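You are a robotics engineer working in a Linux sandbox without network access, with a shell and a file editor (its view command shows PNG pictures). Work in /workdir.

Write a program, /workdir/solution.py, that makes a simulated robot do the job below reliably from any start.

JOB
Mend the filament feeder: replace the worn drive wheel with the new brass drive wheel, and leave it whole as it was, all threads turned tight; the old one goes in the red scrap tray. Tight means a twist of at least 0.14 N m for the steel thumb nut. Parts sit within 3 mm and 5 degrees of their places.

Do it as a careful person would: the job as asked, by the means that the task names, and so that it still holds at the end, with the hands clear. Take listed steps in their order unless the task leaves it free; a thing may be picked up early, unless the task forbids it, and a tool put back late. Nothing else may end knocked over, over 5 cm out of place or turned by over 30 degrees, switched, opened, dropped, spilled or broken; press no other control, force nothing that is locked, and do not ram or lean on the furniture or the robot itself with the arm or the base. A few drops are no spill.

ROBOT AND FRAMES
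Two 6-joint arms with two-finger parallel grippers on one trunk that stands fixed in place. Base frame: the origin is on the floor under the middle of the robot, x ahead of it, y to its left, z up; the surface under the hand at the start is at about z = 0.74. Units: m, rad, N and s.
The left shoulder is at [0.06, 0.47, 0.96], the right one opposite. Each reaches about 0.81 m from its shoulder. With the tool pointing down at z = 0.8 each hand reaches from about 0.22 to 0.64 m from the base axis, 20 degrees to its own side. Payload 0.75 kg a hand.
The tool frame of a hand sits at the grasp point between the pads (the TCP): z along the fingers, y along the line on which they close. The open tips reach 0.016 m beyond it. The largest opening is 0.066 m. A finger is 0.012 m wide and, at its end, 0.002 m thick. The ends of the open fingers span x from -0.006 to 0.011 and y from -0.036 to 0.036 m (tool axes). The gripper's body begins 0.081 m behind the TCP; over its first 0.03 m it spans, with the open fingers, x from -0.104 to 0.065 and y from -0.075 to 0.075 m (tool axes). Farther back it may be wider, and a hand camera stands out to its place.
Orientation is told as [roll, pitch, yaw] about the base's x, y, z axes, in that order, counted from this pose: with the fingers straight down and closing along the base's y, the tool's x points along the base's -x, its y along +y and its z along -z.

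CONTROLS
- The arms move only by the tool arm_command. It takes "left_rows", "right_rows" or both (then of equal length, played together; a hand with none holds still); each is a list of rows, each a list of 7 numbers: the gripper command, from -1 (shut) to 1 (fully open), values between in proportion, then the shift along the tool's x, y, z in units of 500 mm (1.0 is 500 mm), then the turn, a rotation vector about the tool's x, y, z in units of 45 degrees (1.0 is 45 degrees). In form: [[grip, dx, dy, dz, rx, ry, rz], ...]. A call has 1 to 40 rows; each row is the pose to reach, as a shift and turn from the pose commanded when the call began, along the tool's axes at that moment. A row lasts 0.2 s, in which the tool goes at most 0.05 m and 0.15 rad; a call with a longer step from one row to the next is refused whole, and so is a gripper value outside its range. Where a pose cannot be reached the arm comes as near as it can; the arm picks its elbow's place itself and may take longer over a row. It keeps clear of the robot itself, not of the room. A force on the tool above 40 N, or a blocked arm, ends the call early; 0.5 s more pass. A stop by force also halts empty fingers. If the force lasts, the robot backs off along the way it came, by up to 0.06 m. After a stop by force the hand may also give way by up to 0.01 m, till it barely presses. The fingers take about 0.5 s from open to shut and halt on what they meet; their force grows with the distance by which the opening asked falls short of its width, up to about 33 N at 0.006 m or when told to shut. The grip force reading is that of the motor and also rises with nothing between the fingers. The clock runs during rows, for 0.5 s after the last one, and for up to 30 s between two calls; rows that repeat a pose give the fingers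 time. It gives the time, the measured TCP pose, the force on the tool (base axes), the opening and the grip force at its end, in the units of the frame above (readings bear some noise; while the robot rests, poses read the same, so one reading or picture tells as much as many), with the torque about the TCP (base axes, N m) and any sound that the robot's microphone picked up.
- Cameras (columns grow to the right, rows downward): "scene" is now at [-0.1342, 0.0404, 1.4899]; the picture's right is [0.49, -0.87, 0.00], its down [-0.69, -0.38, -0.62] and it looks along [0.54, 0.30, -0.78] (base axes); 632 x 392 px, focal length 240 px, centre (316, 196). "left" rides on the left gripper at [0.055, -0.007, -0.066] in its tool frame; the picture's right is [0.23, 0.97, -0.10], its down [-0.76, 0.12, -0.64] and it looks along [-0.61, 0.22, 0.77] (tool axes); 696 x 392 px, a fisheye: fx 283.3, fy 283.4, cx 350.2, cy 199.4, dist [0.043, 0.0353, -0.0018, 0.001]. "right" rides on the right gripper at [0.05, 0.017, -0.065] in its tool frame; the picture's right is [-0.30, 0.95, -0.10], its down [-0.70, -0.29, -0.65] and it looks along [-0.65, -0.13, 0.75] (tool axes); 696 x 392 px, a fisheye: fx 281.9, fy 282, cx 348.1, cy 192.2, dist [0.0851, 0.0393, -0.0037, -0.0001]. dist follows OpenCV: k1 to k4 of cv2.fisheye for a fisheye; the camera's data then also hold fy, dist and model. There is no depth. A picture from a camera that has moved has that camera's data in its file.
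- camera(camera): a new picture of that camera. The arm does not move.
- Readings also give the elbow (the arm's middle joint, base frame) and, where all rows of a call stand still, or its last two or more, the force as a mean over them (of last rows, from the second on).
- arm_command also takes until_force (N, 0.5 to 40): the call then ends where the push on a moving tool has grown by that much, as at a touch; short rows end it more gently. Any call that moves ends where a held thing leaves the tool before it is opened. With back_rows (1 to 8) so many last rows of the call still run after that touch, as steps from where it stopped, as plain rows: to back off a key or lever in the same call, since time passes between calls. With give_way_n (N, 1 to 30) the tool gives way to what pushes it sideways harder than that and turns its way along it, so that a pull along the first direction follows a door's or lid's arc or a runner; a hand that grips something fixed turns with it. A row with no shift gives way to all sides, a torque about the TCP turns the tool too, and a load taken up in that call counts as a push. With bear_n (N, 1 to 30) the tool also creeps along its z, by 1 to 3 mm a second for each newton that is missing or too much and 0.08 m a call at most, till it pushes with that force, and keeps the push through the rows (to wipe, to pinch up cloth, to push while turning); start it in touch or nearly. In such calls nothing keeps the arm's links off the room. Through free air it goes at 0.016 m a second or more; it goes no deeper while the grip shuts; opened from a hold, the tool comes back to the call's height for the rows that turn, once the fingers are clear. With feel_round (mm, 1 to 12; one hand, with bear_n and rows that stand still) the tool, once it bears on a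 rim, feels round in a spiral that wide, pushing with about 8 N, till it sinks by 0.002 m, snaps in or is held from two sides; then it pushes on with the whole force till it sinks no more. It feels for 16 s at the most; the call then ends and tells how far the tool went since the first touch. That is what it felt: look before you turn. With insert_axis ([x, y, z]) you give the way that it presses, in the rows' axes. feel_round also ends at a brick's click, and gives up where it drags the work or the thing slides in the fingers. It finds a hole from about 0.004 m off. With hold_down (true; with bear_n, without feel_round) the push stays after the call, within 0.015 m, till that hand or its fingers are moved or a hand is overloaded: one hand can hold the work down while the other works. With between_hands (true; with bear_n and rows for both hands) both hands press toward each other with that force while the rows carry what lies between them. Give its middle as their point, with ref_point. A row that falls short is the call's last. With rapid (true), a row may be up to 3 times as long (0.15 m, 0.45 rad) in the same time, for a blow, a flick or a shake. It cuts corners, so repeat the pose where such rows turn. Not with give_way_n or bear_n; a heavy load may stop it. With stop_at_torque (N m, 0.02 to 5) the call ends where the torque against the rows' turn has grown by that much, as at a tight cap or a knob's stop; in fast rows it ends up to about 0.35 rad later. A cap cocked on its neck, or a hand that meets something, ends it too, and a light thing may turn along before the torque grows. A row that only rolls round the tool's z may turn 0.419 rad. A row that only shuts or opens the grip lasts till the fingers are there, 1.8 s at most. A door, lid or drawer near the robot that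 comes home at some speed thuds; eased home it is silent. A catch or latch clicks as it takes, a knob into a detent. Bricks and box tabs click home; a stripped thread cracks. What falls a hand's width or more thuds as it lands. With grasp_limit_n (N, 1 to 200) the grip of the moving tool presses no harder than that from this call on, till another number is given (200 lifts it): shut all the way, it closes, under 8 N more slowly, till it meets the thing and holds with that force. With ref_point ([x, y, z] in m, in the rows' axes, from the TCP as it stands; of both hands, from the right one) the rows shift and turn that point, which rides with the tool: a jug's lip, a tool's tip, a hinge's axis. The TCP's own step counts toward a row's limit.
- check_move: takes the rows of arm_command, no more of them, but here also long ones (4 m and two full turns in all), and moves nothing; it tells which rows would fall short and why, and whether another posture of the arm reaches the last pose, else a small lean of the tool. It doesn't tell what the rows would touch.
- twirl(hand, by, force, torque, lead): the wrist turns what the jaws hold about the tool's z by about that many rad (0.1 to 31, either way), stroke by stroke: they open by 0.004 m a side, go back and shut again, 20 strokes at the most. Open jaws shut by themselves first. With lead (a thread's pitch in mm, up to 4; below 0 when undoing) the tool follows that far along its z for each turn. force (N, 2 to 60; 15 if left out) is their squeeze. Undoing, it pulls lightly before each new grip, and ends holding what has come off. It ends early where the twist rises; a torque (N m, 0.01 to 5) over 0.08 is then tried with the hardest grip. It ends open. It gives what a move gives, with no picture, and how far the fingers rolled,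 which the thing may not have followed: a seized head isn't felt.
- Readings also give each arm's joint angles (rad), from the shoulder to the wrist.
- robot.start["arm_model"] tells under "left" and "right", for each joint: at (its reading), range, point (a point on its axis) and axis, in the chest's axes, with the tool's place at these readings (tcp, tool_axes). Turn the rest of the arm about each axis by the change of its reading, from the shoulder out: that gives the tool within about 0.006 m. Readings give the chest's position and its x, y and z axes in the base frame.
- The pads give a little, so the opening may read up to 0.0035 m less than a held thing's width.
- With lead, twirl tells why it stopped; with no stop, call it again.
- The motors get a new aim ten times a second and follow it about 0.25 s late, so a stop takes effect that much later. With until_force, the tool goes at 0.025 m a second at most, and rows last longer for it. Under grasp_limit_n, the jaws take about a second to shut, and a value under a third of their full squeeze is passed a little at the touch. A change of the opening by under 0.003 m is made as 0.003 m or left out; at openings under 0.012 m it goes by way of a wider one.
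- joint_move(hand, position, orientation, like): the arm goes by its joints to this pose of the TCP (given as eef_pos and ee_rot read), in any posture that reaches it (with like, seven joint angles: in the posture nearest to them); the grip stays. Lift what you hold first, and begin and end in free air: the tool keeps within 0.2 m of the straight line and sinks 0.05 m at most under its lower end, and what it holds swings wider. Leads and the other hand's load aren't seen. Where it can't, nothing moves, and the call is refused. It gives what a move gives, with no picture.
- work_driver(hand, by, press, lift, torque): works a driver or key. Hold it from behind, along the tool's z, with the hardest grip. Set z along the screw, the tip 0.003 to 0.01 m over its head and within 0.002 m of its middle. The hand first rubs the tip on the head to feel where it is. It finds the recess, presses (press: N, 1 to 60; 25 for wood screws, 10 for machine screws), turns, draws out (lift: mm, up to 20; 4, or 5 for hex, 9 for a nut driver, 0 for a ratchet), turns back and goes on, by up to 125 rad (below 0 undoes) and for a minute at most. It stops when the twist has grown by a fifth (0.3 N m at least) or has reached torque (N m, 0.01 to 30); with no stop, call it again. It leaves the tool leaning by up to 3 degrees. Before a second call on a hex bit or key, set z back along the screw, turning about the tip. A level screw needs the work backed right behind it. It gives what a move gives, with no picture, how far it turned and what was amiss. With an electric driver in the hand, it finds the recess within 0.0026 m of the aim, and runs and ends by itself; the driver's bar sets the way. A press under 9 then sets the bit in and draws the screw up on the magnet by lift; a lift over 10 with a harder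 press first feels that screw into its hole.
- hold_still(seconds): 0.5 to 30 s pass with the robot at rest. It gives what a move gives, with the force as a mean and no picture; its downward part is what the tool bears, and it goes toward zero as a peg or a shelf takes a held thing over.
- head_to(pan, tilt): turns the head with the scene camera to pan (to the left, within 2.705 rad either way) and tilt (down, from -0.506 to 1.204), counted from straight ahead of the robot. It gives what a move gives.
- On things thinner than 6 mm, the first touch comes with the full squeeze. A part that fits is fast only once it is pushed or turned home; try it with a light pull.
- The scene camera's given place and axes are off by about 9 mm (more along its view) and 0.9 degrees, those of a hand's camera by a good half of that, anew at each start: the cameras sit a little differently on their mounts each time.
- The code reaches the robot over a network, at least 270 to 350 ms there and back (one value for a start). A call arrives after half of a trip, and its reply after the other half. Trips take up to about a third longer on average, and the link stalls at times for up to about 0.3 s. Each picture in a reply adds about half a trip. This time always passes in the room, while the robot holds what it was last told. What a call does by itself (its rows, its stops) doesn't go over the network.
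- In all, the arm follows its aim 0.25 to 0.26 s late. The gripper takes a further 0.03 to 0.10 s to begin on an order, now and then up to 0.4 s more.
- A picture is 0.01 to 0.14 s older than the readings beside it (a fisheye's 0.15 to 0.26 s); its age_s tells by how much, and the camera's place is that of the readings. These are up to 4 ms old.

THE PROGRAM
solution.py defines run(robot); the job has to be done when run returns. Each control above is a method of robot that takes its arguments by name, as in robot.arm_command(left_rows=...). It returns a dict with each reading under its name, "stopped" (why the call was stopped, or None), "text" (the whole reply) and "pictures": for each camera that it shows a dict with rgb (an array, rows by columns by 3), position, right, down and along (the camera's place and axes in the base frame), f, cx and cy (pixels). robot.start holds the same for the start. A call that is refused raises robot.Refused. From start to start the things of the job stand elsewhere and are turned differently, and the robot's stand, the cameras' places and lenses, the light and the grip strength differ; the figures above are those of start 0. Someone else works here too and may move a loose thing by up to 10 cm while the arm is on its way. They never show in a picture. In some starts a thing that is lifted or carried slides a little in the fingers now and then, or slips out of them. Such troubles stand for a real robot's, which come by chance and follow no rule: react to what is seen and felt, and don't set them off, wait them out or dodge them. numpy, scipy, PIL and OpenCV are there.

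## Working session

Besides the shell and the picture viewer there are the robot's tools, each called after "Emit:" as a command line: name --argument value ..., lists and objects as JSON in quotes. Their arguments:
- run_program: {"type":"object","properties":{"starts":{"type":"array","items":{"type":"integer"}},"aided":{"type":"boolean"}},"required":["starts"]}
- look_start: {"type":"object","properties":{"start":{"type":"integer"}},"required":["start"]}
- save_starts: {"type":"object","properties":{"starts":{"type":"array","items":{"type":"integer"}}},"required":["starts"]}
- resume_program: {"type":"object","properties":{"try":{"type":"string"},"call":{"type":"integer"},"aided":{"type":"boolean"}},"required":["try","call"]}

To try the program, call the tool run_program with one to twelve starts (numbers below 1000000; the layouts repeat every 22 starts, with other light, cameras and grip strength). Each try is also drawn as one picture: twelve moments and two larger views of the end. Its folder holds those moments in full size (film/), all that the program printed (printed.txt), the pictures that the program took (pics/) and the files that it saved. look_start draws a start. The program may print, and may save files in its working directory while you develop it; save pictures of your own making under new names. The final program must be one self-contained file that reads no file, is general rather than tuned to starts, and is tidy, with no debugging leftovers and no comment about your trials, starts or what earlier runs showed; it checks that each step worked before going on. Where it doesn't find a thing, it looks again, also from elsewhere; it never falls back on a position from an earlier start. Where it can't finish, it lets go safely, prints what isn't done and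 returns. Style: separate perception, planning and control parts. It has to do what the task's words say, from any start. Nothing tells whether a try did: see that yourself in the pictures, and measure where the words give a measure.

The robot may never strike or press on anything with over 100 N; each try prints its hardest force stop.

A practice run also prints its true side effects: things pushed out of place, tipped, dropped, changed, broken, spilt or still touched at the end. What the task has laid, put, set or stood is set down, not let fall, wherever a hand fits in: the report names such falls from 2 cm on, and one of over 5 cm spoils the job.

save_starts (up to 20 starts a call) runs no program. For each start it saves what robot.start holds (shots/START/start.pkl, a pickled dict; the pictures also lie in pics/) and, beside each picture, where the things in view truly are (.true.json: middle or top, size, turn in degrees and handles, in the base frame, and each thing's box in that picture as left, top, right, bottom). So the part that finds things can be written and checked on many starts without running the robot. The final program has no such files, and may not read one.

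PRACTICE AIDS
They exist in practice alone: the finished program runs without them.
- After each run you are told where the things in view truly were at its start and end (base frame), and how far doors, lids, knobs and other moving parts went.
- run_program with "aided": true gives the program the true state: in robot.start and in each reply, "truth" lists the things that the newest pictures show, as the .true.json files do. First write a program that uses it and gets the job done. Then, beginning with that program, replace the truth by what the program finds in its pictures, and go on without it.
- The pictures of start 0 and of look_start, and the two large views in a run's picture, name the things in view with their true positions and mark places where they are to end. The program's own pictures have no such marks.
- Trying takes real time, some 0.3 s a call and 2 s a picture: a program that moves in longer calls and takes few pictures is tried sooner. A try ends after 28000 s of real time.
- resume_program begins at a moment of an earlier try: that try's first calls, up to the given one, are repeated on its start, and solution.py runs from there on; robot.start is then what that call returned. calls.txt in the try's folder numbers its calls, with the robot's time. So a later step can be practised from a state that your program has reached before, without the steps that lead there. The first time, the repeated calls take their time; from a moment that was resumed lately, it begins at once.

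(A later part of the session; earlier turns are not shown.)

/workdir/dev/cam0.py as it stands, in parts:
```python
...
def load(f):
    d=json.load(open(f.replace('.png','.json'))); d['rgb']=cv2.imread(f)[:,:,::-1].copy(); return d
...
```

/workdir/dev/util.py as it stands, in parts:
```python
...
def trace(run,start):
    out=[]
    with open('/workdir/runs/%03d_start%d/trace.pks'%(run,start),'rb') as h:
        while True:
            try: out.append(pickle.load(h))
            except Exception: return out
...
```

```bash
cd /workdir && cat src/60_arm.py src/70_hand.py
```

```text
# ======================================================================================
# Control: one arm.
# ======================================================================================

class Mishap(Exception):
    """A step did not work out; it may be tried again."""


def continued(last, turn):
    """The same rotation as turn, written so that it follows on from the last one."""
    return min(turn, turn - 2 * np.pi * unit(turn), key=lambda vector: np.linalg.norm(vector - last))


def rolls(pose, angle, step=0.4):
    """Poses that roll the tool about its own axis."""
    count = max(1, int(np.ceil(abs(angle) / step)))
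    return [pose @ pose_of(axes=rotation(angle * (row + 1) / count * UP)) for row in range(count)]


class Arm:
    """Moves one arm so that its tool, not just its command, gets where it is wanted.

    Each joint truly stands off its reading by a bias. Its weight makes it sag from its command, and
    friction makes it trail by a play either way. The arm learns both and leads the command by them.
    """

    PLAY = np.array([5.5, 13.0, 7.5, 2.0, 1.5, 4.5]) / 1000
    DROOP = np.array([0.0, 0.04, 0.035, 0.0, 0.0, 0.0]) / 1000
    FINE_JOINTS = [1, 3, 4, 5]
    UNUSED_SPAN, UNUSED_RANGE = 4.0, np.array([0.08, 0.025, 0.08, 0.08, 0.08, 0.08])

    def __init__(self, robot, hand):
        self.robot, self.hand = robot, hand
        self.chain = Chain(robot.start, hand)
        self.bias, self.offset = np.zeros(6), np.zeros(3)
        self.sag, self.play = np.zeros(6), self.PLAY.copy()
        self.opening, self.heard, self.aim_known = WIDEST, "", False
        self.take(robot.start)
        self.aim = self.aim_for(self.joints)

    def call(self, control, **arguments):
        try:
            self.take(getattr(self.robot, control)(**arguments))
        except self.robot.Refused as refusal:
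            raise Mishap(f"a move was refused ({refusal})") from refusal

    def take(self, reply):
        """Keeps the readings of a reply."""
        def reading(name):
            return np.array(reply[f"{self.hand}_{name}"], float)

        joints = reading("joint angles")[self.chain.used]
        pose, jacobian = self.chain.forward(joints)
        rows, error = jacobian[:3], 1000 * reading("eef_pos") - pose[:3, 3]
        self.joints = joints + rows.T @ np.linalg.solve(rows @ rows.T + 400.0 ** 2 * np.eye(3), error)
        self.gap = 1000 * float(reading("finger_gap"))
        self.force, self.torque = reading("ft_force"), reading("wrist_torque")
        lines = reply.get("text", "").splitlines()
        self.stopped = reply.get("stopped") or "".join(line for line in lines if "out of reach" in line)
        self.heard += "".join(line for line in lines if line.startswith("heard"))
        took(self, reply)  #dev

    def pose_at(self, joints):
        return shifted(self.chain.forward(joints + self.bias)[0], self.offset)

    @property
    def pose(self):
        return self.pose_at(self.joints)

    @property
    def shoulder(self):
        return self.chain.shoulder + self.offset

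    @property
    def roll(self):
        return self.joints[5] * self.chain.roll_sense

    def joints_for(self, pose, near=None):
        pose = shifted(pose, -self.offset)
        return self.chain.solve(pose, self.chain.rough(pose) if near is None else near + self.bias) - self.bias

    def slack(self, pose):
        """How much farther the wrist could reach than this pose needs."""
        return self.chain.span - self.UNUSED_SPAN - np.linalg.norm(transform(pose, self.chain.wrist) - self.shoulder)

    def reaches(self, pose):
        """Whether the arm takes this pose with no joint near its end and the wrist well bent."""
        joints = self.joints_for(pose)
        inside = np.abs(joints[:, None] - self.chain.limits).min(1) > self.UNUSED_RANGE
        return bool(inside.all()) and joints[4] > 0.35 and distance(self.pose_at(joints), pose) < 1.0

    def borne(self, joints):
        """The command that bears the arm's weight at these joint angles."""
        return joints + self.sag + self.DROOP * self.chain.forward(joints)[1][2]

    def aim_for(self, joints, way=0.0):
        return self.chain.forward(self.borne(joints) + way * self.play)[0]

    def send(self, aims, **options):
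        """Plays the aims as rows, in as many calls as they need. Tells whether all of them were played."""
        for first in range(0, len(aims), 40):
            part, rows, turn = aims[first:first + 40], [], np.zeros(3)
            for aim in part:
                local = inverse(self.aim) @ aim
                turn = continued(turn, rotation_vector(local[:3, :3]))
                rows.append(np.r_[2 * self.opening / WIDEST - 1, local[:3, 3] / 500, turn * 4 / np.pi].tolist())
            self.call("arm_command", **{self.hand + "_rows": rows}, **options)
            traced(self, part)  #dev
            self.aim = part[-1]
            if self.stopped:
                held_fast = bool(options) and self.gap > 4
                self.aim = self.chain.forward(self.joints)[0] if held_fast else self.aim_for(self.joints)
                self.aim_known = False
                if not held_fast:
                    raise Mishap(f"a move was stopped ({self.stopped})")
                return False
        return True

    def jump(self, joints):
        """Goes by the joints through free air; this also fixes where the command stands."""
        like, aim = np.zeros(7), self.aim_for(joints)
        like[self.chain.used] = self.borne(joints)
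        angles = Rotation.from_matrix(aim[:3, :3] @ TOOL_DOWN).as_euler("xyz")
        self.call("joint_move", hand=self.hand, position=(aim[:3, 3] / 1000).tolist(),
                  orientation=angles.tolist(), like=like.tolist())
        log('  jump', self.hand, ((self.joints - joints) * 1000).round())  #dev
        self.aim, self.aim_known = aim, not self.stopped

    def drive(self, path, free=True, **options):
        """Leads the joints along a path; after one in free air they rest in the middle of their play."""
        before = last = self.joints
        way, aims = np.zeros(6), [self.aim]
        for joints in path:
            moving = np.abs(joints - last) > 9e-4
            way = np.where(moving, np.sign(joints - last), way)
            last = np.where(moving, joints, last)
            aims += poses_along(aims[-1], self.aim_for(last, way), 48.0, 0.145)
        if free:
            aims += [aims[-1]] * 2 + [self.aim_for(last)]
        played = self.send(aims[1:], **options)
        if free and self.aim_known:
            short = np.clip(last - self.joints, -0.008, 0.008) * ((way != 0) | (np.abs(self.joints - before) > 0.002))
            self.sag += 0.2 * short
            self.play = np.clip(self.play + 0.1 * way * short, 0.5 * self.PLAY, 1.6 * self.PLAY)
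        return played

    def follow(self, poses, free=False, **options):
        path = [self.joints]
        for pose in poses:
            path.append(self.joints_for(pose, path[-1]))
        return self.drive(path[1:], free, **options)

    def slide(self, pose, step, free=False):
        """A straight move, by a step to the row."""
        self.follow(poses_along(self.pose, pose, step, 0.06), free)

    def trimmed(self, shift, twist, point):
        """Joints that shift a point of the tool a little, using the joints with the finest effect."""
        pose, jacobian = self.chain.forward(self.joints + self.bias)
        lever = pose[:3, :3] @ point
        rows = np.vstack([jacobian[:3] + np.cross(jacobian[3:].T, lever).T, 100 * jacobian[5]])[:, self.FINE_JOINTS]
        joints = self.joints.copy()
        joints[self.FINE_JOINTS] += np.linalg.solve(rows.T @ rows + 400 * np.eye(4), rows.T @ np.r_[shift, 100 * twist])
        return joints

    def settle(self, pose, across=0.8, height=1.0, twist=0.03, point=PAD, tries=4):
        """Moves in free air, and corrects until a point of the tool is within tolerance."""
        for attempt in range(tries + 1):
            shift = transform(pose, point) - transform(self.pose, point)
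            turn = pose_gap(self.pose, pose)[3:]
            askew = np.hypot(*turn[:2]) > 0.02
            there = np.hypot(*shift[:2]) < across and abs(shift[2]) < height and abs(turn[2]) < twist and not askew
            if there or attempt == tries:
                log('  settle', attempt, there, shift.round(1), (turn * 1000).round())  #dev
                return there
            if askew or np.linalg.norm(shift[:2]) > 2.5 or abs(shift[2]) > 5:
                self.slide(pose, 6.0, free=True)
            else:
                shift[2] *= abs(shift[2]) > 0.7 * height
                self.drive([self.trimmed(shift, turn[2] * (abs(turn[2]) > 0.4 * twist), point)])

    def push(self, shift):
        """Shifts the command alone, which changes the force on what the tool touches."""
        self.send(poses_along(self.aim, shifted(self.aim, shift), 3.0))

    def relax(self):
        """Sets the command in the middle of the play, where the tool presses on nothing."""
        self.send(poses_along(self.aim, self.aim_for(self.joints), 10.0))

    def grip(self, opening):
        if opening != self.opening:
            self.opening = opening
            self.send([self.aim] * 2)


# ======================================================================================
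# Control: a hand that looks, travels, takes and sets down.
# ======================================================================================

class Hand:
    """An arm with its gripper and camera. The hold is the pose of the held part in the tool frame."""

    HOVER = 32.0

    def __init__(self, robot, side, bench):
        self.robot, self.side, self.bench = robot, side, bench
        self.arm, self.mount = Arm(robot, side), Mount(robot.start, side)
        self.home = pose_of(self.arm.shoulder + (240, 0 if side == "left" else 70, -30), tool_axes(0.0))
        self.held = self.hold = None

    def own_screens(self, without=None):
        screens = [(finger_solids(self.arm.gap), self.arm.pose)]
        if self.held not in (None, without):
            screens.append((self.bench.solids_of(self.held), self.arm.pose @ self.hold))
        return screens

    def look(self, without=None):
        """A new picture, in which everything known is screened off, but for the part looked for."""
        reply = self.robot.camera(camera=self.side)
        looked(self, reply, without)  #dev
        return View(reply["pictures"][self.side], self.arm.pose @ self.mount.pose, self.bench.table,
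                    self.own_screens(without) + self.bench.things(without))

    def see_fingers(self):
        for opening in (24.0, WIDEST):
            self.arm.grip(opening)
            self.mount.see_fingers(self.look(), self.arm.gap)

    def fit_feeder(self, view, pose, shift, turn, reach, without=None):
        return view.fit(self.bench.feeder_solids(without), pose, shift, turn, reach,
                        self.bench.scale * Site.PIVOT, screens=self.own_screens())

    def see_feeder(self, view):
        """The feeder's pose as this arm finds it from where it is now."""
        fit = self.fit_feeder(view, self.bench.site.pose, 0.8, 0.004, 6)
        log('  feeder', pose_gap(raised(self.bench.site.pose, 100), fit.placed @ pose_of(100 * UP)) * [1, 1, 1, 1e3, 1e3, 1e3], 'sup %.2f n %d' % (fit.support, fit.count))  #dev
        return fit.placed if fit.support > 0.6 and fit.count > 40 else self.bench.site.pose

    def see_hold(self, view):
        """Finds how the held part sits between the fingers, where it may have slid."""
        solids, pivot, tool = self.bench.solids_of(self.held), transform(inverse(self.hold), PAD), self.arm.pose
        fits = [view.fit(solids, tool @ self.hold, (1.0, 0.5, 0.5), (0.01, 0.02, 0.01), 6, pivot, tool[:3, :3])]
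        fits += [view.fit(solids, tool @ turned(self.hold, (0, turn, 0), PAD), (4, 0.7, 4), (0.02, 0.1, 0.02), 25,
                          pivot, tool[:3, :3]) for turn in (-0.4, -0.2, 0.0, 0.2, 0.4)]
        scores = [view.evidence(solids, fit) + 0.19 * (fit is fits[0]) for fit in fits]
        log('  hold', (pose_gap(self.hold, inverse(tool) @ fits[np.argmax(scores)].placed) * [1, 1, 1, 1e3, 1e3, 1e3]).round(1), np.array(scores), 'SLID' * bool(np.argmax(scores)))  #dev
        if max(scores) > 1.3:
            self.hold = inverse(tool) @ fits[np.argmax(scores)].placed

    def room(self, gap, without=None, loaded=False):
        points = hand_points(gap, self.mount.pose[:3, 3])
        if loaded and self.held:
            corners = self.bench.scale * self.held.kind.corners
            points = np.vstack([points, transform(self.hold, corners[::len(corners) // 40 + 1])])
        return Room(self.bench.things(without) + [TRUNK], self.bench.table, points)

    def grasp_at(self, part, pose, holds=None, lift=HOVER, spin_freely=False):
        """The best way for this hand to take or leave a part at a pose, or None."""
        kind, scale = part.kind, self.bench.scale
        return best_grasp(self.arm, self.room(opening_for(kind, scale), part), pose,
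                          holds_for(kind, scale, tilt_of(pose)) if holds is None else holds,
                          HEADINGS if spin_freely or kind.spins_freely(tilt_of(pose)) else [0.0], lift)

    def vantage(self, target, height):
        """A pose with room around it from which the camera sees a point, or None."""
        room, bearing = self.room(self.arm.gap), heading_of(target - self.arm.shoulder)
        for above in (height, height + 50, height + 110):
            for turn in sorted(HEADINGS[::2], key=abs):
                tool = viewpoint(self.arm, target, bearing + turn, max(0.0, 0.36 * above - 28), above)
                if tool is not None and min(room.at(tool)) > 12:
                    eye = (tool @ self.mount.pose)[:3, 3]
                    things = [Body(solids, shifted(pose, -eye)) for solids, pose in room.things]
                    if first_hits(things, unit([target - eye]))[0][0] > np.linalg.norm(target - eye) - 25:
                        return tool
        return None

    def travel(self, goal):
        if not self.arm.aim_known:
            self.arm.jump(self.arm.joints)
        self.arm.drive(route(self.arm, self.room(self.arm.gap, loaded=True), goal))
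        self.check_held()
        log('  travel %.1f' % distance(self.arm.pose, goal))  #dev
        if distance(self.arm.pose, goal) > 20:
            self.arm.aim_known = False
            raise Mishap(f"the {self.side} hand did not get where it was sent")

    def feels(self, part):
        return any(abs(self.arm.gap + 1.3 - self.bench.scale * width) < 2.5 for width in part.kind.widths)

    def check_held(self):
        if self.held and self.arm.gap < 4:
            raise Mishap(f"the {self.held.kind.name} slipped out of the fingers")

    def open_for(self, part):
        self.arm.grip(opening_for(part.kind, self.bench.scale))

    def shut_on(self, part, pose):
        """Grips a part that stands between the fingers at about a pose."""
        self.arm.grip(0.0)
        if not self.feels(part):
            raise Mishap(f"the fingers did not close on the {part.kind.name}")
        hold = inverse(self.arm.pose) @ pose
        self.hold = turned(hold, turn_between(hold[:3, 2], hold[:3, 2] * (1, 0, 1)), PAD)
        self.hold[1, 3] = 0.0

    def close_on(self, part, tool, hold):
        """Comes down from straight above a part and grips it."""
        height = self.arm.pose[2, 3] - tool[2, 3]
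        self.arm.settle(raised(tool, height), 2.0, 4.0, 0.04)
        self.arm.slide(tool, 6.0, free=True)
        self.arm.settle(tool, 0.9, 1.0, 0.02)
        log('  closing', part.kind.name, pose_gap(tool, self.arm.pose)[:3], 'lean %.2f roll %.2f slack %.0f' % (angle_between(tool[:3, 2], -UP), self.arm.roll, self.arm.slack(tool)))  #dev
        if self.arm.pose[2, 3] > tool[2, 3] + 3.0:
            raise Mishap(f"the fingers did not get down beside the {part.kind.name}")
        self.shut_on(part, tool @ hold)
        log('  gripped', part.kind.name, 'gap %.1f' % self.arm.gap, pose_gap(tool, self.arm.pose)[:3])  #dev

    def let_go(self, part, rise):
        """Opens the fingers and lifts them clear."""
        self.arm.relax()
        self.open_for(part)
        self.held = None
        self.arm.slide(raised(self.arm.pose, rise), 8.0, free=True)

    def spot(self, part, view, point):
        """Notes how a part lies in a close view of a point. Tells whether it is there."""
        scale = self.bench.scale
        places = sorted(spot_parts(view, part.kind, scale), key=lambda place: level_distance(place[:3, 3], point))
        pose = find_part(view, part.kind, scale, places[:3], part.pose if part.place == "loose" else None)
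        if pose is None or any(level_distance(pose[:3, 3], other.pose[:3, 3]) < 12 and other.kind is part.kind
                               for other in self.bench.loose_parts(part)):
            part.place = "lost"
            return False
        if not part.kind.is_round and pose[:3, 0] @ part.pose[:3, 0] < 0:
            pose = turned(pose, np.pi * UP, pose[:3, 3])
        part.place, part.pose = "loose", pose
        return True

    def pick(self, part, grasp):
        """Takes a loose part, if it still lies as the grasp supposes. Tells whether it did."""
        self.open_for(part)
        self.travel(raised(grasp.tool, self.HOVER))
        expected, tilt = grasp.tool @ grasp.hold, part.tilt
        if not self.spot(part, self.look(part), expected[:3, 3]) or part.tilt != tilt:
            return False
        if part.kind.spins_freely(tilt):
            part.pose = pose_of(part.pose[:3, 3], expected[:3, :3])
        if level_distance(expected[:3, 3], part.pose[:3, 3]) > 7 or abs(pose_gap(expected, part.pose)[5]) > 0.15:
            return False
        self.close_on(part, part.pose @ inverse(grasp.hold), grasp.hold)
        self.held, part.place = part, "hand"
        self.arm.slide(raised(self.arm.pose, 22), 6.0, free=True)
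        self.check_held()
        return True

    def set_down(self, pose):
        """Lowers the held part from just above a pose onto it, and leaves it there."""
        part = self.held
        self.arm.settle(raised(pose, 24) @ inverse(self.hold), 3.0, 25.0, 0.1)
        self.arm.slide(raised(pose, -2.5) @ inverse(self.hold), 3.0)
        self.check_held()
        log('  down', pose_gap(pose, self.arm.pose @ self.hold)[:3], self.arm.force)  #dev
        if (self.arm.pose @ self.hold)[2, 3] > pose[2, 3] + 7:
            self.bench.taken_spots.append((pose[:3, 3], 15))
            raise Mishap(f"something is in the way of the {part.kind.name}")
        part.place, part.pose, part.fell = "loose", pose, False
        self.let_go(part, self.HOVER)

    def park(self, poses):
        """Sets the held part down in the first of the poses that this hand reaches."""
        part = self.held
        for pose in poses:
            grasp = self.grasp_at(part, pose, [self.hold])
            if grasp is not None:
                self.travel(raised(grasp.tool, self.HOVER))
                self.see_hold(self.look(part))
                self.set_down(grasp.tool @ grasp.hold)
                return
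        raise Mishap(f"there is no free place for the {part.kind.name}")
```

```bash
cd /workdir && cat dev/ctx.sh; dev/ctx.sh 29 12 'did not close on the thumb nut call 614' 70 40 1 | cut -c1-170
```

```text
#!/bin/bash
# ctx.sh run start pattern before after [max]
grep -v "settle\|stroke\|  feeder\|STOPPED\|  jump\|  travel" /workdir/runs/$(printf %03d $1)_start$2/log.txt | grep -m${6:-9} -B$4 -A$5 "$3" | sed 's/stopped in row/row/; s/; the commanded pose is now the measured one//; s/array//g; s/(left hand): //' | tr -s ' ' | cut -c1-170
 thread (0, 0) [ 2.49 -1.23 0.31] [ 0.1 0. 15.1] lean 0.00 slack 77
 look 45 left call 373 t 825 true [492. 186. 864.] tilt 1 true [510. 345. 745.] tilt 0
 hold [ 0. -0. -0. -0.1 5.4 0.1] [1.84 1.13 1.66 1.64 1.65 1.6 ] 
 thread (0, 0) [ 2.44 -0.78 0.62] [-0.3 0.8 14. ] lean 0.00 slack 78
 look 46 left call 379 t 835 true [491. 186. 864.] tilt 2 true [510. 345. 745.] tilt 0
 hold [-0.1 0.1 0.2 -1.2 0.9 0.2] [1.84 1.13 1.7 1.67 1.59 1.54] 
 thread (0, 0) [ 1.99 -0.1 0.14] [-1.5 2.4 11.7] lean 0.01 slack 78
 look 47 left call 384 t 844 true [492. 186. 863.] tilt 1 true [510. 345. 745.] tilt 0
 hold [-0. 0. 0.1 -0.2 1.5 0.2] [1.85 1.19 1.65 1.66 1.6 1.59] 
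 thread (1.3, 0) [-0.16 -0.19 -4.46] [ 0.8 -1. 10.8] lean 0.01 slack 80
 seated [-0.14 -0.21 4.66] [ 6.7 -4.1 1. ]
 look 48 left call 395 t 861 true [491. 186. 848.] tilt 0 true [510. 345. 745.] tilt 0
 on seat thumb nut [-0.08 -0.04 4.54] sup 0.97 n 57 e 1.74 lean 0.00 roll 0.12
 straddle pitch 0.00 slack 80
 back [-0.89 -0.36 0.97] [-1. -0.2 -0.4]
 back [ 1.79 -1. 1.37] [ 2.7 -1.4 -1.6]
 back [-0.71 -0.8 1.27] [0.1 0.9 0.1]
 back [ 0.53 -0.48 1.67] [ 0.1 0. -0.6]
 back [ 0.31 -0.33 1.56] [-2.2 2.3 -0.8]
 back [0.51 0.19 2.25] [-3. 2.6 -1.6]
 back [-0.78 -0.32 0.68] [-2.7 0.5 0.5]
 back [-0.47 0.08 -0.11] [-0.5 0.7 -0.4]
 twist [0.04 0. 0.19] -0.185 [-0.3 -0.8 0.4]
 twist [ 0.05 -0.09 0.17] -0.147 [-4.5 2.5 0. ]
 twist [0.04 0.02 0.15] -0.122 [-1.1 0.6 0.2]
 twist [-0.05 -0.12 0.14] -0.093 [-3.9 3.4 0.3]
 twist [-0.07 -0.09 0.12] -0.059 [-4.3 3.1 -0.6]
 twist [-0.07 -0.11 0.11] -0.028 [-4.5 4.5 0.7]
 twist [0.08 0.03 0.21] -0.003 [-0.9 -0.5 0.1]
 twist [ 0.02 -0.14 0.23] 0.035 [-5. 3. 0.4]
 twist [ 0. -0.03 0.28] 0.058 [-4.1 1.4 0.5]
 twist [-0.06 0.04 0.3 ] 0.086 [-3.5 1.6 0.1]
 twist [-0.02 -0.11 0.35] 0.117 [-4.2 1.1 -0.1]
 tighten 0.28 gap 18.9
 look 49 left call 459 t 986 true [491. 186. 844.] tilt 0 true [510. 345. 745.] tilt 0
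 on seat thumb nut [-0.38 -0.12 0.91] sup 0.91 n 52 e 1.62 lean 0.00 roll 0.12
STEP install ['thumb nut'] call 459
 fetch loose tilt 0.00 lean 0.00
 look 50 left call 461 t 991 true [491. 186. 844.] tilt 0 true [510. 345. 745.] tilt 0
 cand *[508. 344. 739.] t0 s0.89/49 e1.82 | [508. 344. 739.] t0 s0.95/53 e1.75 | [502. 349. 749.] t90 s0.61/19 e1.21
 closing thumb nut [ 0.38 0.52 -0.55] lean 0.10 roll 0.02 slack 158
 gripped thumb nut gap 19.2 [-0.16 0.61 -0.69]
 look 51 left call 468 t 1006 true [491. 186. 844.] tilt 0 true [499. 94. 860.] tilt 1
 hold [ 0.3 -0.3 0.3 -1.3 1.6 -0. ] [1.79 1.05 1.66 1.65 1.52 1.67] 
 thread (0, 0) [-0.46 0.25 -4.15] [ 0.6 0.3 11.6] lean 0.10 slack 37
 seated [-0.46 0.25 4.56] [-2.1 2. 10.2]
 look 52 left call 481 t 1025 true [491. 186. 844.] tilt 0 true [500. 93. 848.] tilt 0
 on seat thumb nut [-0.1 -0.03 4.5 ] sup 0.97 n 58 e 1.75 lean 0.10 roll -0.00
 straddle pitch 0.15 slack 37
 back [-1.47 -0.23 -1.21] [-6.9 6.5 -0.2]
 back [-0.8 0.01 -1.17] [-5.2 6. -0.3]
 back [-0.45 0.29 -1.2 ] [-7.7 7.8 -0.9]
 back [-1.48 0.18 -0.68] [-6.9 6.6 -0.6]
 back [-0.87 0.37 -0.34] [-6.7 7.4 -0.7]
 back [-0.77 0.4 -0.96] [-6.4 7.5 0.3]
 back [-0.25 0.39 -1.14] [-6.2 5.9 0.5]
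 back [-1.04 -0.5 -0.33] [-6.8 6.2 0.6]
 back [-1.3 -0.09 -0.02] [-7.6 6. -0.7]
 back [-0.84 0.34 0.12] [-6.1 6.7 -0.3]
 back [-0.49 -0.59 -0.37] [-6.1 6.7 0.2]
 back [-0.46 -0.14 0.03] [-6.6 6.6 0. ]
 back [-1.04 -0.13 -0.31] [-7.6 7.1 -0.6]
 back [-0.67 0.48 -0.61] [-6.6 6.3 0.4]
 back [-0.85 1.14 0.41] [-6.5 6.8 0.5]
 back [-0.94 -0.39 0.39] [-7. 6.7 0.4]
 back [-0.93 -0.53 1.09] [-6.8 6.3 0.2]
 back [-0.46 0.33 0.63] [-6.7 6.7 -0.5]
 back [-0.78 0.23 1.04] [-6.3 6.6 0.6]
 back [-0.74 -0.15 1.02] [-6.2 6.9 0.8]
 back [ 4.36 -4.5 16.26] [ 6.7 -8.1 -1.5]
MISHAP the fingers did not close on the thumb nut call 614
STEP install ['thumb nut'] call 617
 look 53 left call 621 t 1361 true [491. 186. 844.] tilt 0 true [500. 93. 844.] tilt 0
 on seat thumb nut [-0.09 -0.01 0.21] sup 0.98 n 55 e 1.72 lean 0.10 roll -0.00
 straddle pitch 0.15 slack 36
 back [-0.17 0.25 -0.42] [-7. 7.1 -0.1]
 back [ 2.81 -3.67 15.41] [ 8.1 -7.4 -0.9]
MISHAP the fingers did not close on the thumb nut call 634
STEP install ['thumb nut'] call 637
 look 54 left call 641 t 1395 true [491. 186. 844.] tilt 0 true [500. 93. 844.] tilt 0
 on seat thumb nut [-0.2 0.1 0.5] sup 0.98 n 58 e 1.75 lean 0.10 roll -0.01
 straddle pitch 0.15 slack 36
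 back [-0.26 0.23 0.19] [-5.6 7.4 0. ]
 back [ 3.89 -3.06 14.42] [ 5.6 -3.9 -2.1]
MISHAP the fingers did not close on the thumb nut call 654
STEP install ['thumb nut'] call 657
 look 55 left call 661 t 1430 true [491. 186. 844.] tilt 0 true [500. 93. 844.] tilt 0
 on seat thumb nut [-0.21 0.09 0.68] sup 0.98 n 57 e 1.74 lean 0.10 roll -0.01
 straddle pitch 0.15 slack 36
 back [-0.15 0.16 -0.02] [-7.8 6.3 0. ]
 back [ 3.02 -2.79 14.62] [ 5.2 -5.2 -1.4]
MISHAP the fingers did not close on the thumb nut call 674
STEP install ['thumb nut'] call 677
 look 56 left call 681 t 1464 true [491. 186. 844.] tilt 0 true [500. 93. 844.] tilt 0
 on seat thumb nut [-0.16 0.01 0.48] sup 0.98 n 58 e 1.75 lean 0.10 roll -0.00
 straddle pitch 0.15 slack 37
 back [ 0.14 0.09 -0.43] [-6.8 6.8 0. ]
 back [ 4.5 -4.33 14.99] [ 6.7 -7.5 -0.9]
MISHAP the fingers did not close on the thumb nut call 694
STEP install ['thumb nut'] call 697
 look 57 left call 701 t 1498 true [491. 186. 844.] tilt 0 true [500. 93. 844.] tilt 0
 on seat thumb nut [-0.24 0.16 0.74] sup 0.97 n 57 e 1.74 lean 0.10 roll -0.00
 straddle pitch 0.15 slack 36
 back [-0.48 -0.3 0.42] [-6.1 6.3 0. ]
 back [ 4.53 -3.21 15.08] [ 7.9 -7.8 -0.7]
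MISHAP the fingers did not close on the thumb nut call 714
STEP install ['thumb nut'] call 717
 look 58 left call 721 t 1533 true [491. 186. 844.] tilt 0 true [500. 93. 844.] tilt 0
 on seat thumb nut [-0.15 0.11 0.69] sup 0.98 n 57 e 1.72 lean 0.10 roll -0.00
 straddle pitch 0.00 slack 18
 back [-0.52 0.22 -1.18] [-4.6 3.5 -2. ]
```

```bash
cd /workdir && cat dev/lib.py; grep -n "STOPPED" runs/029_start12/log.txt | head -5 | cut -c1-300; grep -B6 -A6 "STOPPED" runs/029_start12/log.txt | sed -n 1,45p | cut -c1-200
```

```text
import pickle
_LOG=open('log.txt','w')
np.set_printoptions(suppress=True,linewidth=200,precision=2)
def log(*a):
    print(*a,file=_LOG); _LOG.flush()
def readings(r): return {k:v for k,v in r.items() if k not in('pictures','text','arm_model')}
CALLS=[0]; _N=[0]; _T={}
class Counted:
    def __init__(s,robot):
        s._r=robot; _note(robot.start)
    def __getattr__(s,n):
        a=getattr(s._r,n)
        if n in('start','Refused'): return a
        def f(**kw):
            r=a(**kw); CALLS[0]+=1; return r
        return f
def _note(r):
    for t in r.get('truth') or []:
        if t['name']=='feeder cover' and 'W' not in _T:
            k=t['size'][0]/.118; _T['W']=pose_of(1000*np.array(t['centre'])-[0,0,97*k],rotation([0,0,np.radians(t['yaw'])])); log('TRUE feeder',_T['W'][:3,3],t['yaw'],'k %.3f'%k)
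_TF=open('trace.pks','wb')
def traced(arm,aims):
    r=arm._reply; h=arm.hand
    pickle.dump(dict(hand=h,call=CALLS[0],aims=np.array(aims),joints=arm.joints,raw=r[h+'_joint angles'],pos=r[h+'_eef_pos'],rot=r[h+'_ee_rot'],force=arm.force,torque=arm.torque,gap=arm.gap,t=r['time'],stopped=arm.stopped,known=arm.aim_known,sag=arm.sag.copy(),play=arm.play.copy(),tag=_T.get('tag')),_TF); _TF.flush()
def took(arm,reply):
    arm._reply=reply
    _T['t']=reply.get('time',0)
    if reply.get('stopped'): log('  STOPPED',reply['stopped'],'call',CALLS[0])
    for l in reply.get('text','').splitlines():
        if l.startswith('heard') or 'out of reach' in l: log('  TEXT',l[:200],'call',CALLS[0])
def looked(who,reply,without):
    _note(reply)
    side=getattr(who,'side','scene'); b=who.bench
    d=dict(reply['pictures'][side]); d['rgb']=cv2.imencode('.png',np.asarray(d['rgb']))[1].tobytes()
    rec=dict(shot=d,side=side,truth=reply.get('truth'),call=CALLS[0],without=b.parts.index(without) if without in b.parts else None,
        parts=[(p.place,p.pose,p.rise) for p in b.parts],site=b.site and (b.site.pose,b.site.scale),tray=b.tray and (b.tray.pose,b.tray.size),
        leaflet=b.leaflet and (b.leaflet[0][0].corners,b.leaflet[1]),W=_T.get('W'))
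    if side!='scene': rec.update(tool=who.arm.pose,mount=who.mount.pose,gap=who.arm.gap,joints=who.arm.joints,held=b.parts.index(who.held) if who.held else None,hold=who.hold)
    else: rec.update(head=who.head_error)
    pickle.dump(rec,open('v%03d.pk'%_N[0],'wb'))
    s=''
    if without in b.parts and 'W' in _T and b.site:
        for t in reply.get('truth') or []:
            if without.kind.name.split()[0] in t['name'] and without.kind.name.split()[-1] in t['name']:
                s+=' true %s tilt %s'%(transform(b.site.pose,transform(inverse(_T['W']),1000*np.array(t['centre']))).round(),t['tilt'])
    log('  look',_N[0],side,'call',CALLS[0],'t %.0f'%_T.get('t',0),s); _N[0]+=1
_C=[]
def cand(kind,guess=None,fit=None,col=None,exp=None):
    if fit is not None: _C.append((col,'%s%s t%.0f s%.2f/%d e%.2f'%('*'*exp,fit.placed[:3,3].round(),np.degrees(tilt_of(guess)),fit.support,fit.count,col))); return
    log('    cand',' | '.join(c[1] for c in sorted(_C,reverse=True)[:3])); _C.clear()
def guarded(f):
    def g(robot):
        import traceback
        try: f(Counted(robot))
        except BaseException as e:
            log(traceback.format_exc()); print('EXC',repr(e)[:200])
            if not isinstance(e,Exception): raise
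    return g
run=guarded(run)
376:  STOPPED stopped in row 12 (left hand): the torque grew by the amount asked; the commanded pose is now the measured one call 439
477:  STOPPED stopped in row 5 (left hand): the torque grew by the amount asked; the commanded pose is now the measured one call 607
491:  STOPPED stopped in row 2 (left hand): the torque grew by the amount asked; the commanded pose is now the measured one call 627
505:  STOPPED stopped in row 3 (left hand): the torque grew by the amount asked; the commanded pose is now the measured one call 647
519:  STOPPED stopped in row 3 (left hand): the torque grew by the amount asked; the commanded pose is now the measured one call 667
  stroke 1.8 [ 0.61 -0.05  0.79] [-1.9 -0.2  2.7] [0.11 0.15 0.07]
  back [0.51 0.19 2.25] [-3.   2.6 -1.6]
  settle 1 True [ 0.9  0.5 -0. ] [  2. -11.  10.]
  stroke 1.1 [-0.49 -0.36 -0.68] [-3.4  1.4  1.8] [0.15 0.02 0.1 ]
  back [-0.78 -0.32  0.68] [-2.7  0.5  0.5]
  settle 0 True [ 0.9  0.3 -0.7] [ -3. -10.  13.]
  STOPPED stopped in row 12 (left hand): the torque grew by the amount asked; the commanded pose is now the measured one call 439
  back [-0.47  0.08 -0.11] [-0.5  0.7 -0.4]
  settle 0 True [ 0.6 -0.1  0.1] [ -2.  -9. -13.]
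  twist [0.04 0.   0.19] -0.185 [-0.3 -0.8  0.4]
  twist [ 0.05 -0.09  0.17] -0.147 [-4.5  2.5  0. ]
  twist [0.04 0.02 0.15] -0.122 [-1.1  0.6  0.2]
  twist [-0.05 -0.12  0.14] -0.093 [-3.9  3.4  0.3]
--
  stroke 0.6 [-0.1   0.61  0.29] [-6.3  5.1 -0.2] [0.06 0.02 0.07]
  back [-0.78  0.23  1.04] [-6.3  6.6  0.6]
  settle 0 True [ 0.8 -0.3 -1. ] [-2. -0.  1.]
  stroke 0.4 [0.   0.82 0.64] [-5.9  5.4 -0.4] [-0.06 -0.12  0.09]
  back [-0.74 -0.15  1.02] [-6.2  6.9  0.8]
  settle 0 True [ 0.8  0.2 -1. ] [ 1. -2.  3.]
  STOPPED stopped in row 5 (left hand): the torque grew by the amount asked; the commanded pose is now the measured one call 607
  back [ 4.36 -4.5  16.26] [ 6.7 -8.1 -1.5]
  settle 4 False [ -2.6   2.3 -13.1] [14. 15. -7.]
MISHAP the fingers did not close on the thumb nut call 614
STEP install ['thumb nut'] call 617
  jump left [-0.  0.  0. -0.  2.  0.]
  travel 1.5
--
  feeder [ 0.35 -0.43 -0.32 -2.31 -5.68 -4.2 ] sup 0.95 n 331
  on seat thumb nut [-0.09 -0.01  0.21] sup 0.98 n 55 e 1.72 lean 0.10 roll -0.00
  travel 1.0
  straddle pitch 0.15 slack 36
  back [-0.17  0.25 -0.42] [-7.   7.1 -0.1]
  settle 0 True [ 0.2 -0.3  0.4] [-2.  1.  4.]
  STOPPED stopped in row 2 (left hand): the torque grew by the amount asked; the commanded pose is now the measured one call 627
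  back [ 2.81 -3.67 15.41] [ 8.1 -7.4 -0.9]
  settle 4 False [ -3.6   3.7 -15.1] [ 12.  22. -17.]
MISHAP the fingers did not close on the thumb nut call 634
STEP install ['thumb nut'] call 637
  jump left [ 0. -0. -0.  0. -2. -0.]
  travel 1.4
--
  feeder [ 0.35 -0.57 -0.39 -3.57 -6.03 -3.59] sup 0.94 n 335
  on seat thumb nut [-0.2  0.1  0.5] sup 0.98 n 58 e 1.75 lean 0.10 roll -0.01
  travel 1.7
```

```bash
cd /workdir && ls runs/029_start12 | head; sed -n 604,616p runs/029_start12/calls.txt | cut -c1-260; sed -n 434,442p runs/029_start12/calls.txt | cut -c1-260
```

```text
calls.txt
film
film.png
log.txt
pics
printed.txt
solution.py
trace.pks
v000.pk
v001.pk
604 1335.0 s arm_command
605 1336.4 s arm_command
606 1337.4 s arm_command
607 1339.6 s arm_command
608 1340.8 s arm_command
609 1342.2 s arm_command
610 1344.2 s arm_command
611 1346.2 s arm_command
612 1348.2 s arm_command
613 1350.2 s arm_command
614 1351.7 s arm_command
615 1353.1 s arm_command
616 1354.5 s arm_command
434 947.4 s arm_command
435 948.8 s arm_command
436 952.2 s arm_command
437 953.6 s arm_command
438 954.7 s arm_command
439 957.7 s arm_command
440 959.1 s arm_command
441 960.8 s arm_command
442 962.2 s arm_command
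```

```bash
cd /workdir && cat > dev/tr.py <<'E'
import sys,pickle,numpy as np
np.set_printoptions(suppress=True,linewidth=200,precision=1)
run,start,lo,hi=map(int,sys.argv[1:5])
f=open('runs/%03d_start%d/trace.pks'%(run,start),'rb')
while True:
    try: r=pickle.load(f)
    except EOFError: break
    if lo<=r['call']<=hi: print(r['call'],r['hand'][0],len(r['aims']),'aim',r['aims'][-1][:3,3],'pos',1000*np.array(r['pos']),'F',r['force'],'Tz %.2f'%r['torque'][2],'gap %.1f'%r['gap'],(r['stopped'] or '')[:60])
E
python dev/tr.py 29 12 604 612; python dev/tr.py 29 12 437 442
```

```text
604 l 17 aim [499.8  86.8 868.1] pos [497.7  92.8 857.2] F [-6.2  6.9  0.8] Tz -0.05 gap 31.9 
605 l 2 aim [499.8  86.8 868.1] pos [497.7  92.6 857.4] F [-7.2  6.4  0.7] Tz -0.04 gap 19.2 
606 l 1 aim [499.4  90.1 864.5] pos [497.8  92.5 857.2] F [ 3.  -3.9  7.3] Tz -0.02 gap 19.2 
607 l 17 aim [505.8  94.1 869. ] pos [497.6  93.8 857.7] F [-2.9  1.9 -4.2] Tz -0.15 gap 19.2 stopped in row 5 (left hand): the torque grew by the amount 
608 l 2 aim [497.6  93.9 857.8] pos [498.9  92.5 857.9] F [ 3.8 -4.3  1.1] Tz 0.00 gap 32.2 
609 l 3 aim [504.6  92.1 882. ] pos [503.2  89.5 873.1] F [ 6.7 -8.1 -1.5] Tz 0.03 gap 32.2 
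610 l 6 aim [502.4  89.6 875.4] pos [501.7  89.7 871.2] F [ 3.2 -2.2 -0.2] Tz 0.00 gap 32.2 
611 l 6 aim [502.3  89.6 875.4] pos [501.5  91.5 869.8] F [-3.5  2.7 -1.5] Tz 0.02 gap 32.2 
612 l 6 aim [502.5  89.8 875.4] pos [502.1  91.2 870.1] F [ 1.7 -0.7 -0.8] Tz -0.04 gap 32.2 
437 l 2 aim [495.7 182.1 870.7] pos [491.2 186.3 857.3] F [-0.5  0.3 -0.3] Tz -0.01 gap 18.9 
438 l 1 aim [494.  183.8 860.9] pos [491.3 186.3 857.2] F [-1.4 -0.1  3. ] Tz -0.01 gap 18.9 
439 l 13 aim [494.  183.8 860.9] pos [491.6 185.5 856.5] F [-1.2  0.2  0.6] Tz -0.29 gap 19.2 stopped in row 12 (left hand): the torque grew by the amount
440 l 2 aim [491.6 185.6 856.4] pos [492.1 185.5 856.5] F [ 3.4 -0.4  0. ] Tz -0.03 gap 31.9 
441 l 4 aim [491.6 185.6 856.4] pos [490.9 186.  856.5] F [-0.5  0.7 -0.4] Tz -0.05 gap 31.9 
442 l 2 aim [491.6 185.6 856.4] pos [491.1 186.  856.5] F [ 1.3 -2.8  0.3] Tz -0.03 gap 19.2 
```

```bash
cd /workdir && for s in 17 13 10; do grep -A7 "STOPPED.*torque grew" runs/028_start$s/log.txt | head -18 | cut -c1-120; done; grep -n "held_fast" -r src runs/02[0-8]_start*/solution.py | grep "held_fast =" | cut -c1-140 | awk -F: '{print $1}' | sed 's/_start.*//' | uniq
```

```text
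  STOPPED stopped in row 6 (left hand): the torque grew by the amount asked; the commanded pose is now the measured one 
  stop stopped in row 6 (left hand): the torque grew by the amount asked; the commanded pose is now the measured one [ 0
  twist [-0.12 -0.02  0.23] -0.920 -0.23 [-0.3 -1.   0.6]
  twist [ 0.09 -0.07  0.19] -0.890 -0.19 [-3.5  2.2 -0.6]
  twist [0.09 0.   0.29] -0.866 -0.29 [ 0.3 -0.5  0.2]
  twist [0.18 0.1  0.31] -0.831 -0.31 [ 2.3 -2.3  0.8]
  twist [ 0.11 -0.02  0.27] -0.799 -0.27 [-0.1  0.5  4.3]
  twist [0.05 0.   0.27] -0.775 -0.27 [ 0.  -0.3  1.6]
--
  STOPPED stopped in row 3 (left hand): the torque grew by the amount asked; the commanded pose is now the measured one 
  stop stopped in row 3 (left hand): the torque grew by the amount asked; the commanded pose is now the measured one [ 0
  twist [-0.15 -0.26  0.03] -2.431 -0.03 [-2.6 -1.1  0.8]
  twist [-0.11 -0.31  0.02] -2.402 -0.02 [-2.8 -2.1  0.2]
  twist [-0.11 -0.31  0.07] -2.374 -0.07 [-1.8 -1.9 -0.3]
  twist [-0.15 -0.32  0.01] -2.340 -0.01 [-1.7 -2.   1.2]
  twist [-0.13 -0.28 -0.01] -2.309 0.01 [ 0.5 -2.6  0.8]
  twist [-0.1  -0.23  0.07] -2.286 -0.07 [-2.8 -1.6 -0.2]
--
  STOPPED stopped in row 3 (left hand): the torque grew by the amount asked; the commanded pose is now the measured one 
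  stop stopped in row 3 (left hand): the torque grew by the amount asked; the commanded pose is now the measured one [ 0
  twist [-0.03 -0.07  0.03] -1.969 -0.03 [-2.9  0.2 -0.3]
  twist [-0.12 -0.1   0.11] -1.937 -0.11 [-3.1  0.4  0.4]
  twist [-0.03 -0.15 -0.05] -1.899 0.05 [-3.5  1.3  0. ]
  twist [-0.04 -0.1  -0.02] -1.866 0.02 [-4.5  0.9 -0.2]
  twist [-0.07 -0.14  0.  ] -1.843 0.00 [-2.1 -1.3 -0.8]
  twist [-0.11 -0.13  0.07] -1.812 -0.07 [-4.   0.8  0.2]
--
  STOPPED stopped in row 3 (left hand): the torque grew by the amount asked; the commanded pose is now the measured one 
  stop stopped in row 3 (left hand): the torque grew by the amount asked; the commanded pose is now the measured one [ 0
  twist [-0.1  -0.29  0.03] -2.449 -0.02 [ 8.  -6.8 -1.6]
  twist [-0.1  -0.28  0.01] -2.414 -0.00 [ 3.  -4.5 -3. ]
  twist [-0.08 -0.08  0.07] -2.388 -0.07 [-1.3 -3.8  0.6]
  twist [-0.06 -0.1   0.07] -2.354 -0.07 [-4.1 -2.8  0.1]
  twist [-0.06 -0.1   0.08] -2.323 -0.08 [-7.3  0.5  0.9]
  twist [ 0.01 -0.06  0.03] -2.292 -0.03 [-7.7  0.7  1.4]
--
  STOPPED stopped in row 3 (left hand): the torque grew by the amount asked; the commanded pose is now the measured one 
  stop stopped in row 3 (left hand): the torque grew by the amount asked; the commanded pose is now the measured one [-0
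  twist [ 0.06 -0.07  0.23] -1.784 -0.23 [-3.9  2.9 -0.2]
  twist [0.06 0.12 0.27] -1.756 -0.27 [ 2.3 -2.5  0.3]
  twist [0.05 0.11 0.31] -1.726 -0.31 [ 3.  -3.4  0.8]
  twist [0.13 0.15 0.29] -1.695 -0.29 [ 2.1 -2.1  2.4]
  twist [-0.02  0.01  0.3 ] -1.663 -0.30 [ 1.4 -3.2  2.4]
  twist [-0.08 -0.08  0.28] -1.635 -0.28 [-1.  -1.3  3.6]
--
  STOPPED stopped in row 14 (left hand): the torque grew by the amount asked; the commanded pose is now the measured one
  stop stopped in row 14 (left hand): the torque grew by the amount asked; the commanded pose is now the measured one [ 
  twist [0.09 0.11 0.19] 0.468 -0.20 [ 4.7 -3.9  3.7]
  twist [-0.1  -0.14  0.21] 0.508 -0.18 [-3.3  2.4 -0.3]
  twist [0.07 0.16 0.26] 0.545 -0.28 [ 1.4 -0.3  0.3]
  twist [-0.05  0.07  0.17] 0.579 -0.19 [ 0.2 -0.6 -0.2]
  twist [-0.09  0.06  0.25] 0.607 -0.27 [-1.3  1.5  0.8]
  twist [0.06 0.05 0.24] 0.651 -0.24 [-3.7  1.6  0.6]
src/60_arm.py
runs/025
runs/026
runs/027
runs/028
```

```bash
cd /workdir && cat > dev/stopaim.py <<'E'
import sys,pickle,numpy as np,glob
np.set_printoptions(suppress=True,linewidth=200,precision=1)
for d in sorted(glob.glob(sys.argv[1])):
    f=open(d+'/trace.pks','rb'); R=[]
    while True:
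        try: R.append(pickle.load(f))
        except EOFError: break
    for i,r in enumerate(R):
        if r['stopped'] and sys.argv[2] in r['stopped']:
            # first later record with open fingers, then the next moves
            j=next((j for j in range(i+1,len(R)) if R[j]['gap']>25 or R[j]['gap']<4),None)
            if j is None or j+2>=len(R): continue
            dz=lambda q: q['aims'][-1][2,3]-1000*q['pos'][2]
            print(d[5:],r['call'],'before %.1f'%dz(R[i-2]),'F',r['force'],'| open %.1f Fz %.1f'%(dz(R[j]),R[j]['force'][2]),'next %.1f %.1f'%(dz(R[j+1]),dz(R[j+2])), R[j+1]['known'],R[j+2]['known'])
E
python dev/stopaim.py 'runs/028_*' 'torque grew' | head -24;  python dev/stopaim.py 'runs/029_*' 'torque grew' | awk 'NR%3==0' | head -24
```

```text
028_start10 496 before 15.9 F [-1.4  0.9  0.6] | open 12.5 Fz -3.0 next 2.2 17.4 False True
028_start10 658 before 19.4 F [ 3.9 -2.1  3.8] | open 10.4 Fz -1.9 next 3.1 16.7 False True
028_start11 446 before 16.0 F [-1.8  0.9  0.9] | open 11.6 Fz -2.3 next 2.2 17.2 False True
028_start11 609 before 12.1 F [0.9 0.1 4.2] | open 12.1 Fz -1.7 next 3.7 16.8 False True
028_start13 414 before 14.4 F [ 1.8 -3.   4.1] | open 10.9 Fz -3.0 next 1.9 12.1 False False
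028_start13 441 before 13.4 F [13.  -8.7 -2.8] | open -0.6 Fz -1.6 next -1.8 -2.4 False False
028_start13 468 before 14.8 F [ 6.1 -2.9  0. ] | open -3.0 Fz 1.5 next 15.5 15.7 False False
028_start13 492 before 14.9 F [ 3.9 -3.  -0.1] | open 11.1 Fz -2.6 next 5.5 14.3 False False
028_start13 520 before 15.5 F [ 5.3 -4.   0.7] | open 9.4 Fz -1.5 next 4.6 17.1 False True
028_start13 621 before 16.6 F [ 0.6 -0.9  0.5] | open 12.0 Fz -2.1 next 8.0 12.8 False False
028_start13 649 before 15.2 F [ 0.8 -0.6  1.6] | open 11.9 Fz -2.4 next 2.4 18.5 False True
028_start14 391 before 17.0 F [-5.   3.   0.3] | open 11.9 Fz -1.9 next 3.3 12.8 False False
028_start14 418 before 16.5 F [ 1.4 -0.9  0.2] | open 11.4 Fz -3.5 next 3.3 15.4 False True
028_start14 564 before 13.5 F [-2.1  4.8 -3.2] | open 14.4 Fz -3.0 next 4.3 15.7 False False
028_start14 591 before 12.4 F [ 0.1 -0.5 -3.6] | open 12.3 Fz -4.1 next 2.5 18.3 False True
028_start15 481 before 15.4 F [1.2 0.6 0.9] | open 10.7 Fz -3.0 next 2.7 15.5 False True
028_start15 670 before 11.3 F [-3.9  3.  -4.2] | open 14.0 Fz -2.2 next 4.5 19.3 False True
028_start16 441 before 16.6 F [ 1.4 -0.1  3.5] | open 12.4 Fz -3.7 next 1.5 16.1 False True
028_start16 621 before 18.3 F [ 6.9 -3.9  4.7] | open 12.4 Fz -2.7 next 3.1 18.5 False True
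028_start17 514 before 16.6 F [ 4.1 -1.1  2.6] | open 12.3 Fz -2.3 next 2.6 13.6 False False
028_start17 541 before 16.8 F [ 3.1 -2.2  0.3] | open 8.5 Fz -1.3 next 4.1 13.7 False False
028_start17 569 before 16.0 F [ 4.5 -2.8  1.8] | open 12.8 Fz -2.5 next 4.1 12.9 False False
028_start17 597 before 16.1 F [ 3.3 -4.6 -0.3] | open -2.7 Fz 1.3 next 16.5 16.5 False False
028_start17 632 before 16.8 F [ 4.4 -4.   0.1] | open 11.9 Fz -2.7 next 3.9 13.6 False False
029_start1 405 before 14.5 F [3.4 0.7 1. ] | open -0.1 Fz -0.2 next 0.0 9.9 False False
029_start1 647 before 15.7 F [ 0.1  0.9 -0.3] | open -0.7 Fz -0.5 next 9.4 4.1 False False
029_start1 715 before 10.8 F [-3.   3.8 -4.7] | open 0.2 Fz -0.3 next 8.3 4.9 False False
029_start12 439 before 13.4 F [-1.2  0.2  0.6] | open -0.1 Fz 0.0 next -0.1 -0.1 False False
029_start12 647 before 10.6 F [-3.8  3.5 -4.8] | open 0.0 Fz 0.5 next 9.8 4.5 False False
029_start12 707 before 11.0 F [-3.5  2.9 -4.3] | open -0.2 Fz 0.4 next 9.0 3.0 False False
029_start13 397 before 15.5 F [ 4.5 -3.6  0.3] | open 0.4 Fz -0.1 next 0.2 10.6 False False
029_start13 583 before 20.7 F [ 1.9 -0.3  0.4] | open 0.2 Fz 0.2 next 0.3 4.1 False False
029_start13 645 before 18.1 F [ 3.  -3.4 -0.2] | open 0.1 Fz -0.9 next 1.5 6.1 False False
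029_start17 513 before 16.9 F [-2.3  0.3  0.4] | open 0.1 Fz 0.0 next 0.1 10.2 False False
029_start17 795 before 12.7 F [-5.9  5.5 -3.8] | open -1.7 Fz 0.6 next 9.5 3.4 False False
029_start17 855 before 11.9 F [-5.8  4.2 -3.6] | open -0.2 Fz 0.0 next 9.0 4.8 False False
029_start17 915 before 13.0 F [-5.2  4.7 -4. ] | open -1.2 Fz -0.5 next 8.8 4.9 False False
029_start4 396 before 14.3 F [-2.3 -0.2  3.8] | open 0.1 Fz -0.4 next 0.1 4.5 False False
029_start6 668 before 12.9 F [-0.2  0.1  0. ] | open -0.1 Fz 0.3 next -3.2 4.9 False False
029_start6 730 before 17.6 F [-3.3  5.   0.4] | open -2.7 Fz 0.0 next 9.3 2.7 False False
029_start6 791 before 11.5 F [-4.1  4.4 -3.6] | open -1.2 Fz 0.0 next 10.9 5.1 False False
029_start7 486 before 18.9 F [-2.8  3.1  0.6] | open -0.0 Fz 0.0 next -0.4 1.6 False False
029_start7 724 before 18.0 F [-4.   4.6 -0.4] | open 0.3 Fz -0.4 next 2.0 10.9 False False
029_start8 501 before 16.1 F [-3.   3.2  0.2] | open -0.1 Fz 0.9 next -0.1 13.3 False False
029_start9 598 before 18.2 F [-2.   3.8 -0.1] | open -0.3 Fz -0.4 next 11.7 6.6 False False
029_start9 674 before 18.4 F [-6.2  8.3  0.3] | open -0.5 Fz 0.8 next 9.5 6.5 False False
029_start9 742 before 13.0 F [-4.5  5.2 -3.9] | open -2.1 Fz 0.6 next 9.8 4.0 False False
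```

```bash
cd /workdir && ls runs | sed 's/_start.*//' | uniq -c | tr '\n' ' '; python dev/stopaim.py 'runs/02[01]_*' 'torque grew' | head -40; grep -A12 "if self.stopped:" runs/021_start*/solution.py | head -14 | cut -d- -f2-
```

```text
      1 002       1 003      10 004       1 005       3 006       1 007       1 008       1 009       2 010       1 011       1 012       1 013      12 016       1 017       4 018       1 019       1 020      12 021       3 022       1 023       1 024       2 025       4 026       1 027      12 028      12 029 runs/021_start1/solution.py:            if self.stopped:
                self.aim, self.aim_known = self.chain.forward(self.joints + self.sag)[0], False
                return False
        return True

    def jump(self, joints):
        """Goes by the joints through free air; this also fixes where the command stands."""
        like = np.zeros(7)
        like[self.chain.used] = joints + self.sag
        aim = self.chain.forward(joints + self.sag)[0]
        angles = Rotation.from_matrix(aim[:3, :3] @ TOOL_DOWN).as_euler("xyz")
        self.take(self.robot.joint_move(hand=self.hand, position=(aim[:3, 3] / 1000).tolist(),
                                        orientation=angles.tolist(), like=like.tolist()))
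-Traceback (most recent call last):
  File "/workdir/dev/stopaim.py", line 4, in <module>
    f=open(d+'/trace.pks','rb'); R=[]
FileNotFoundError: [Errno 2] No such file or directory: 'runs/020_start0/trace.pks'
```

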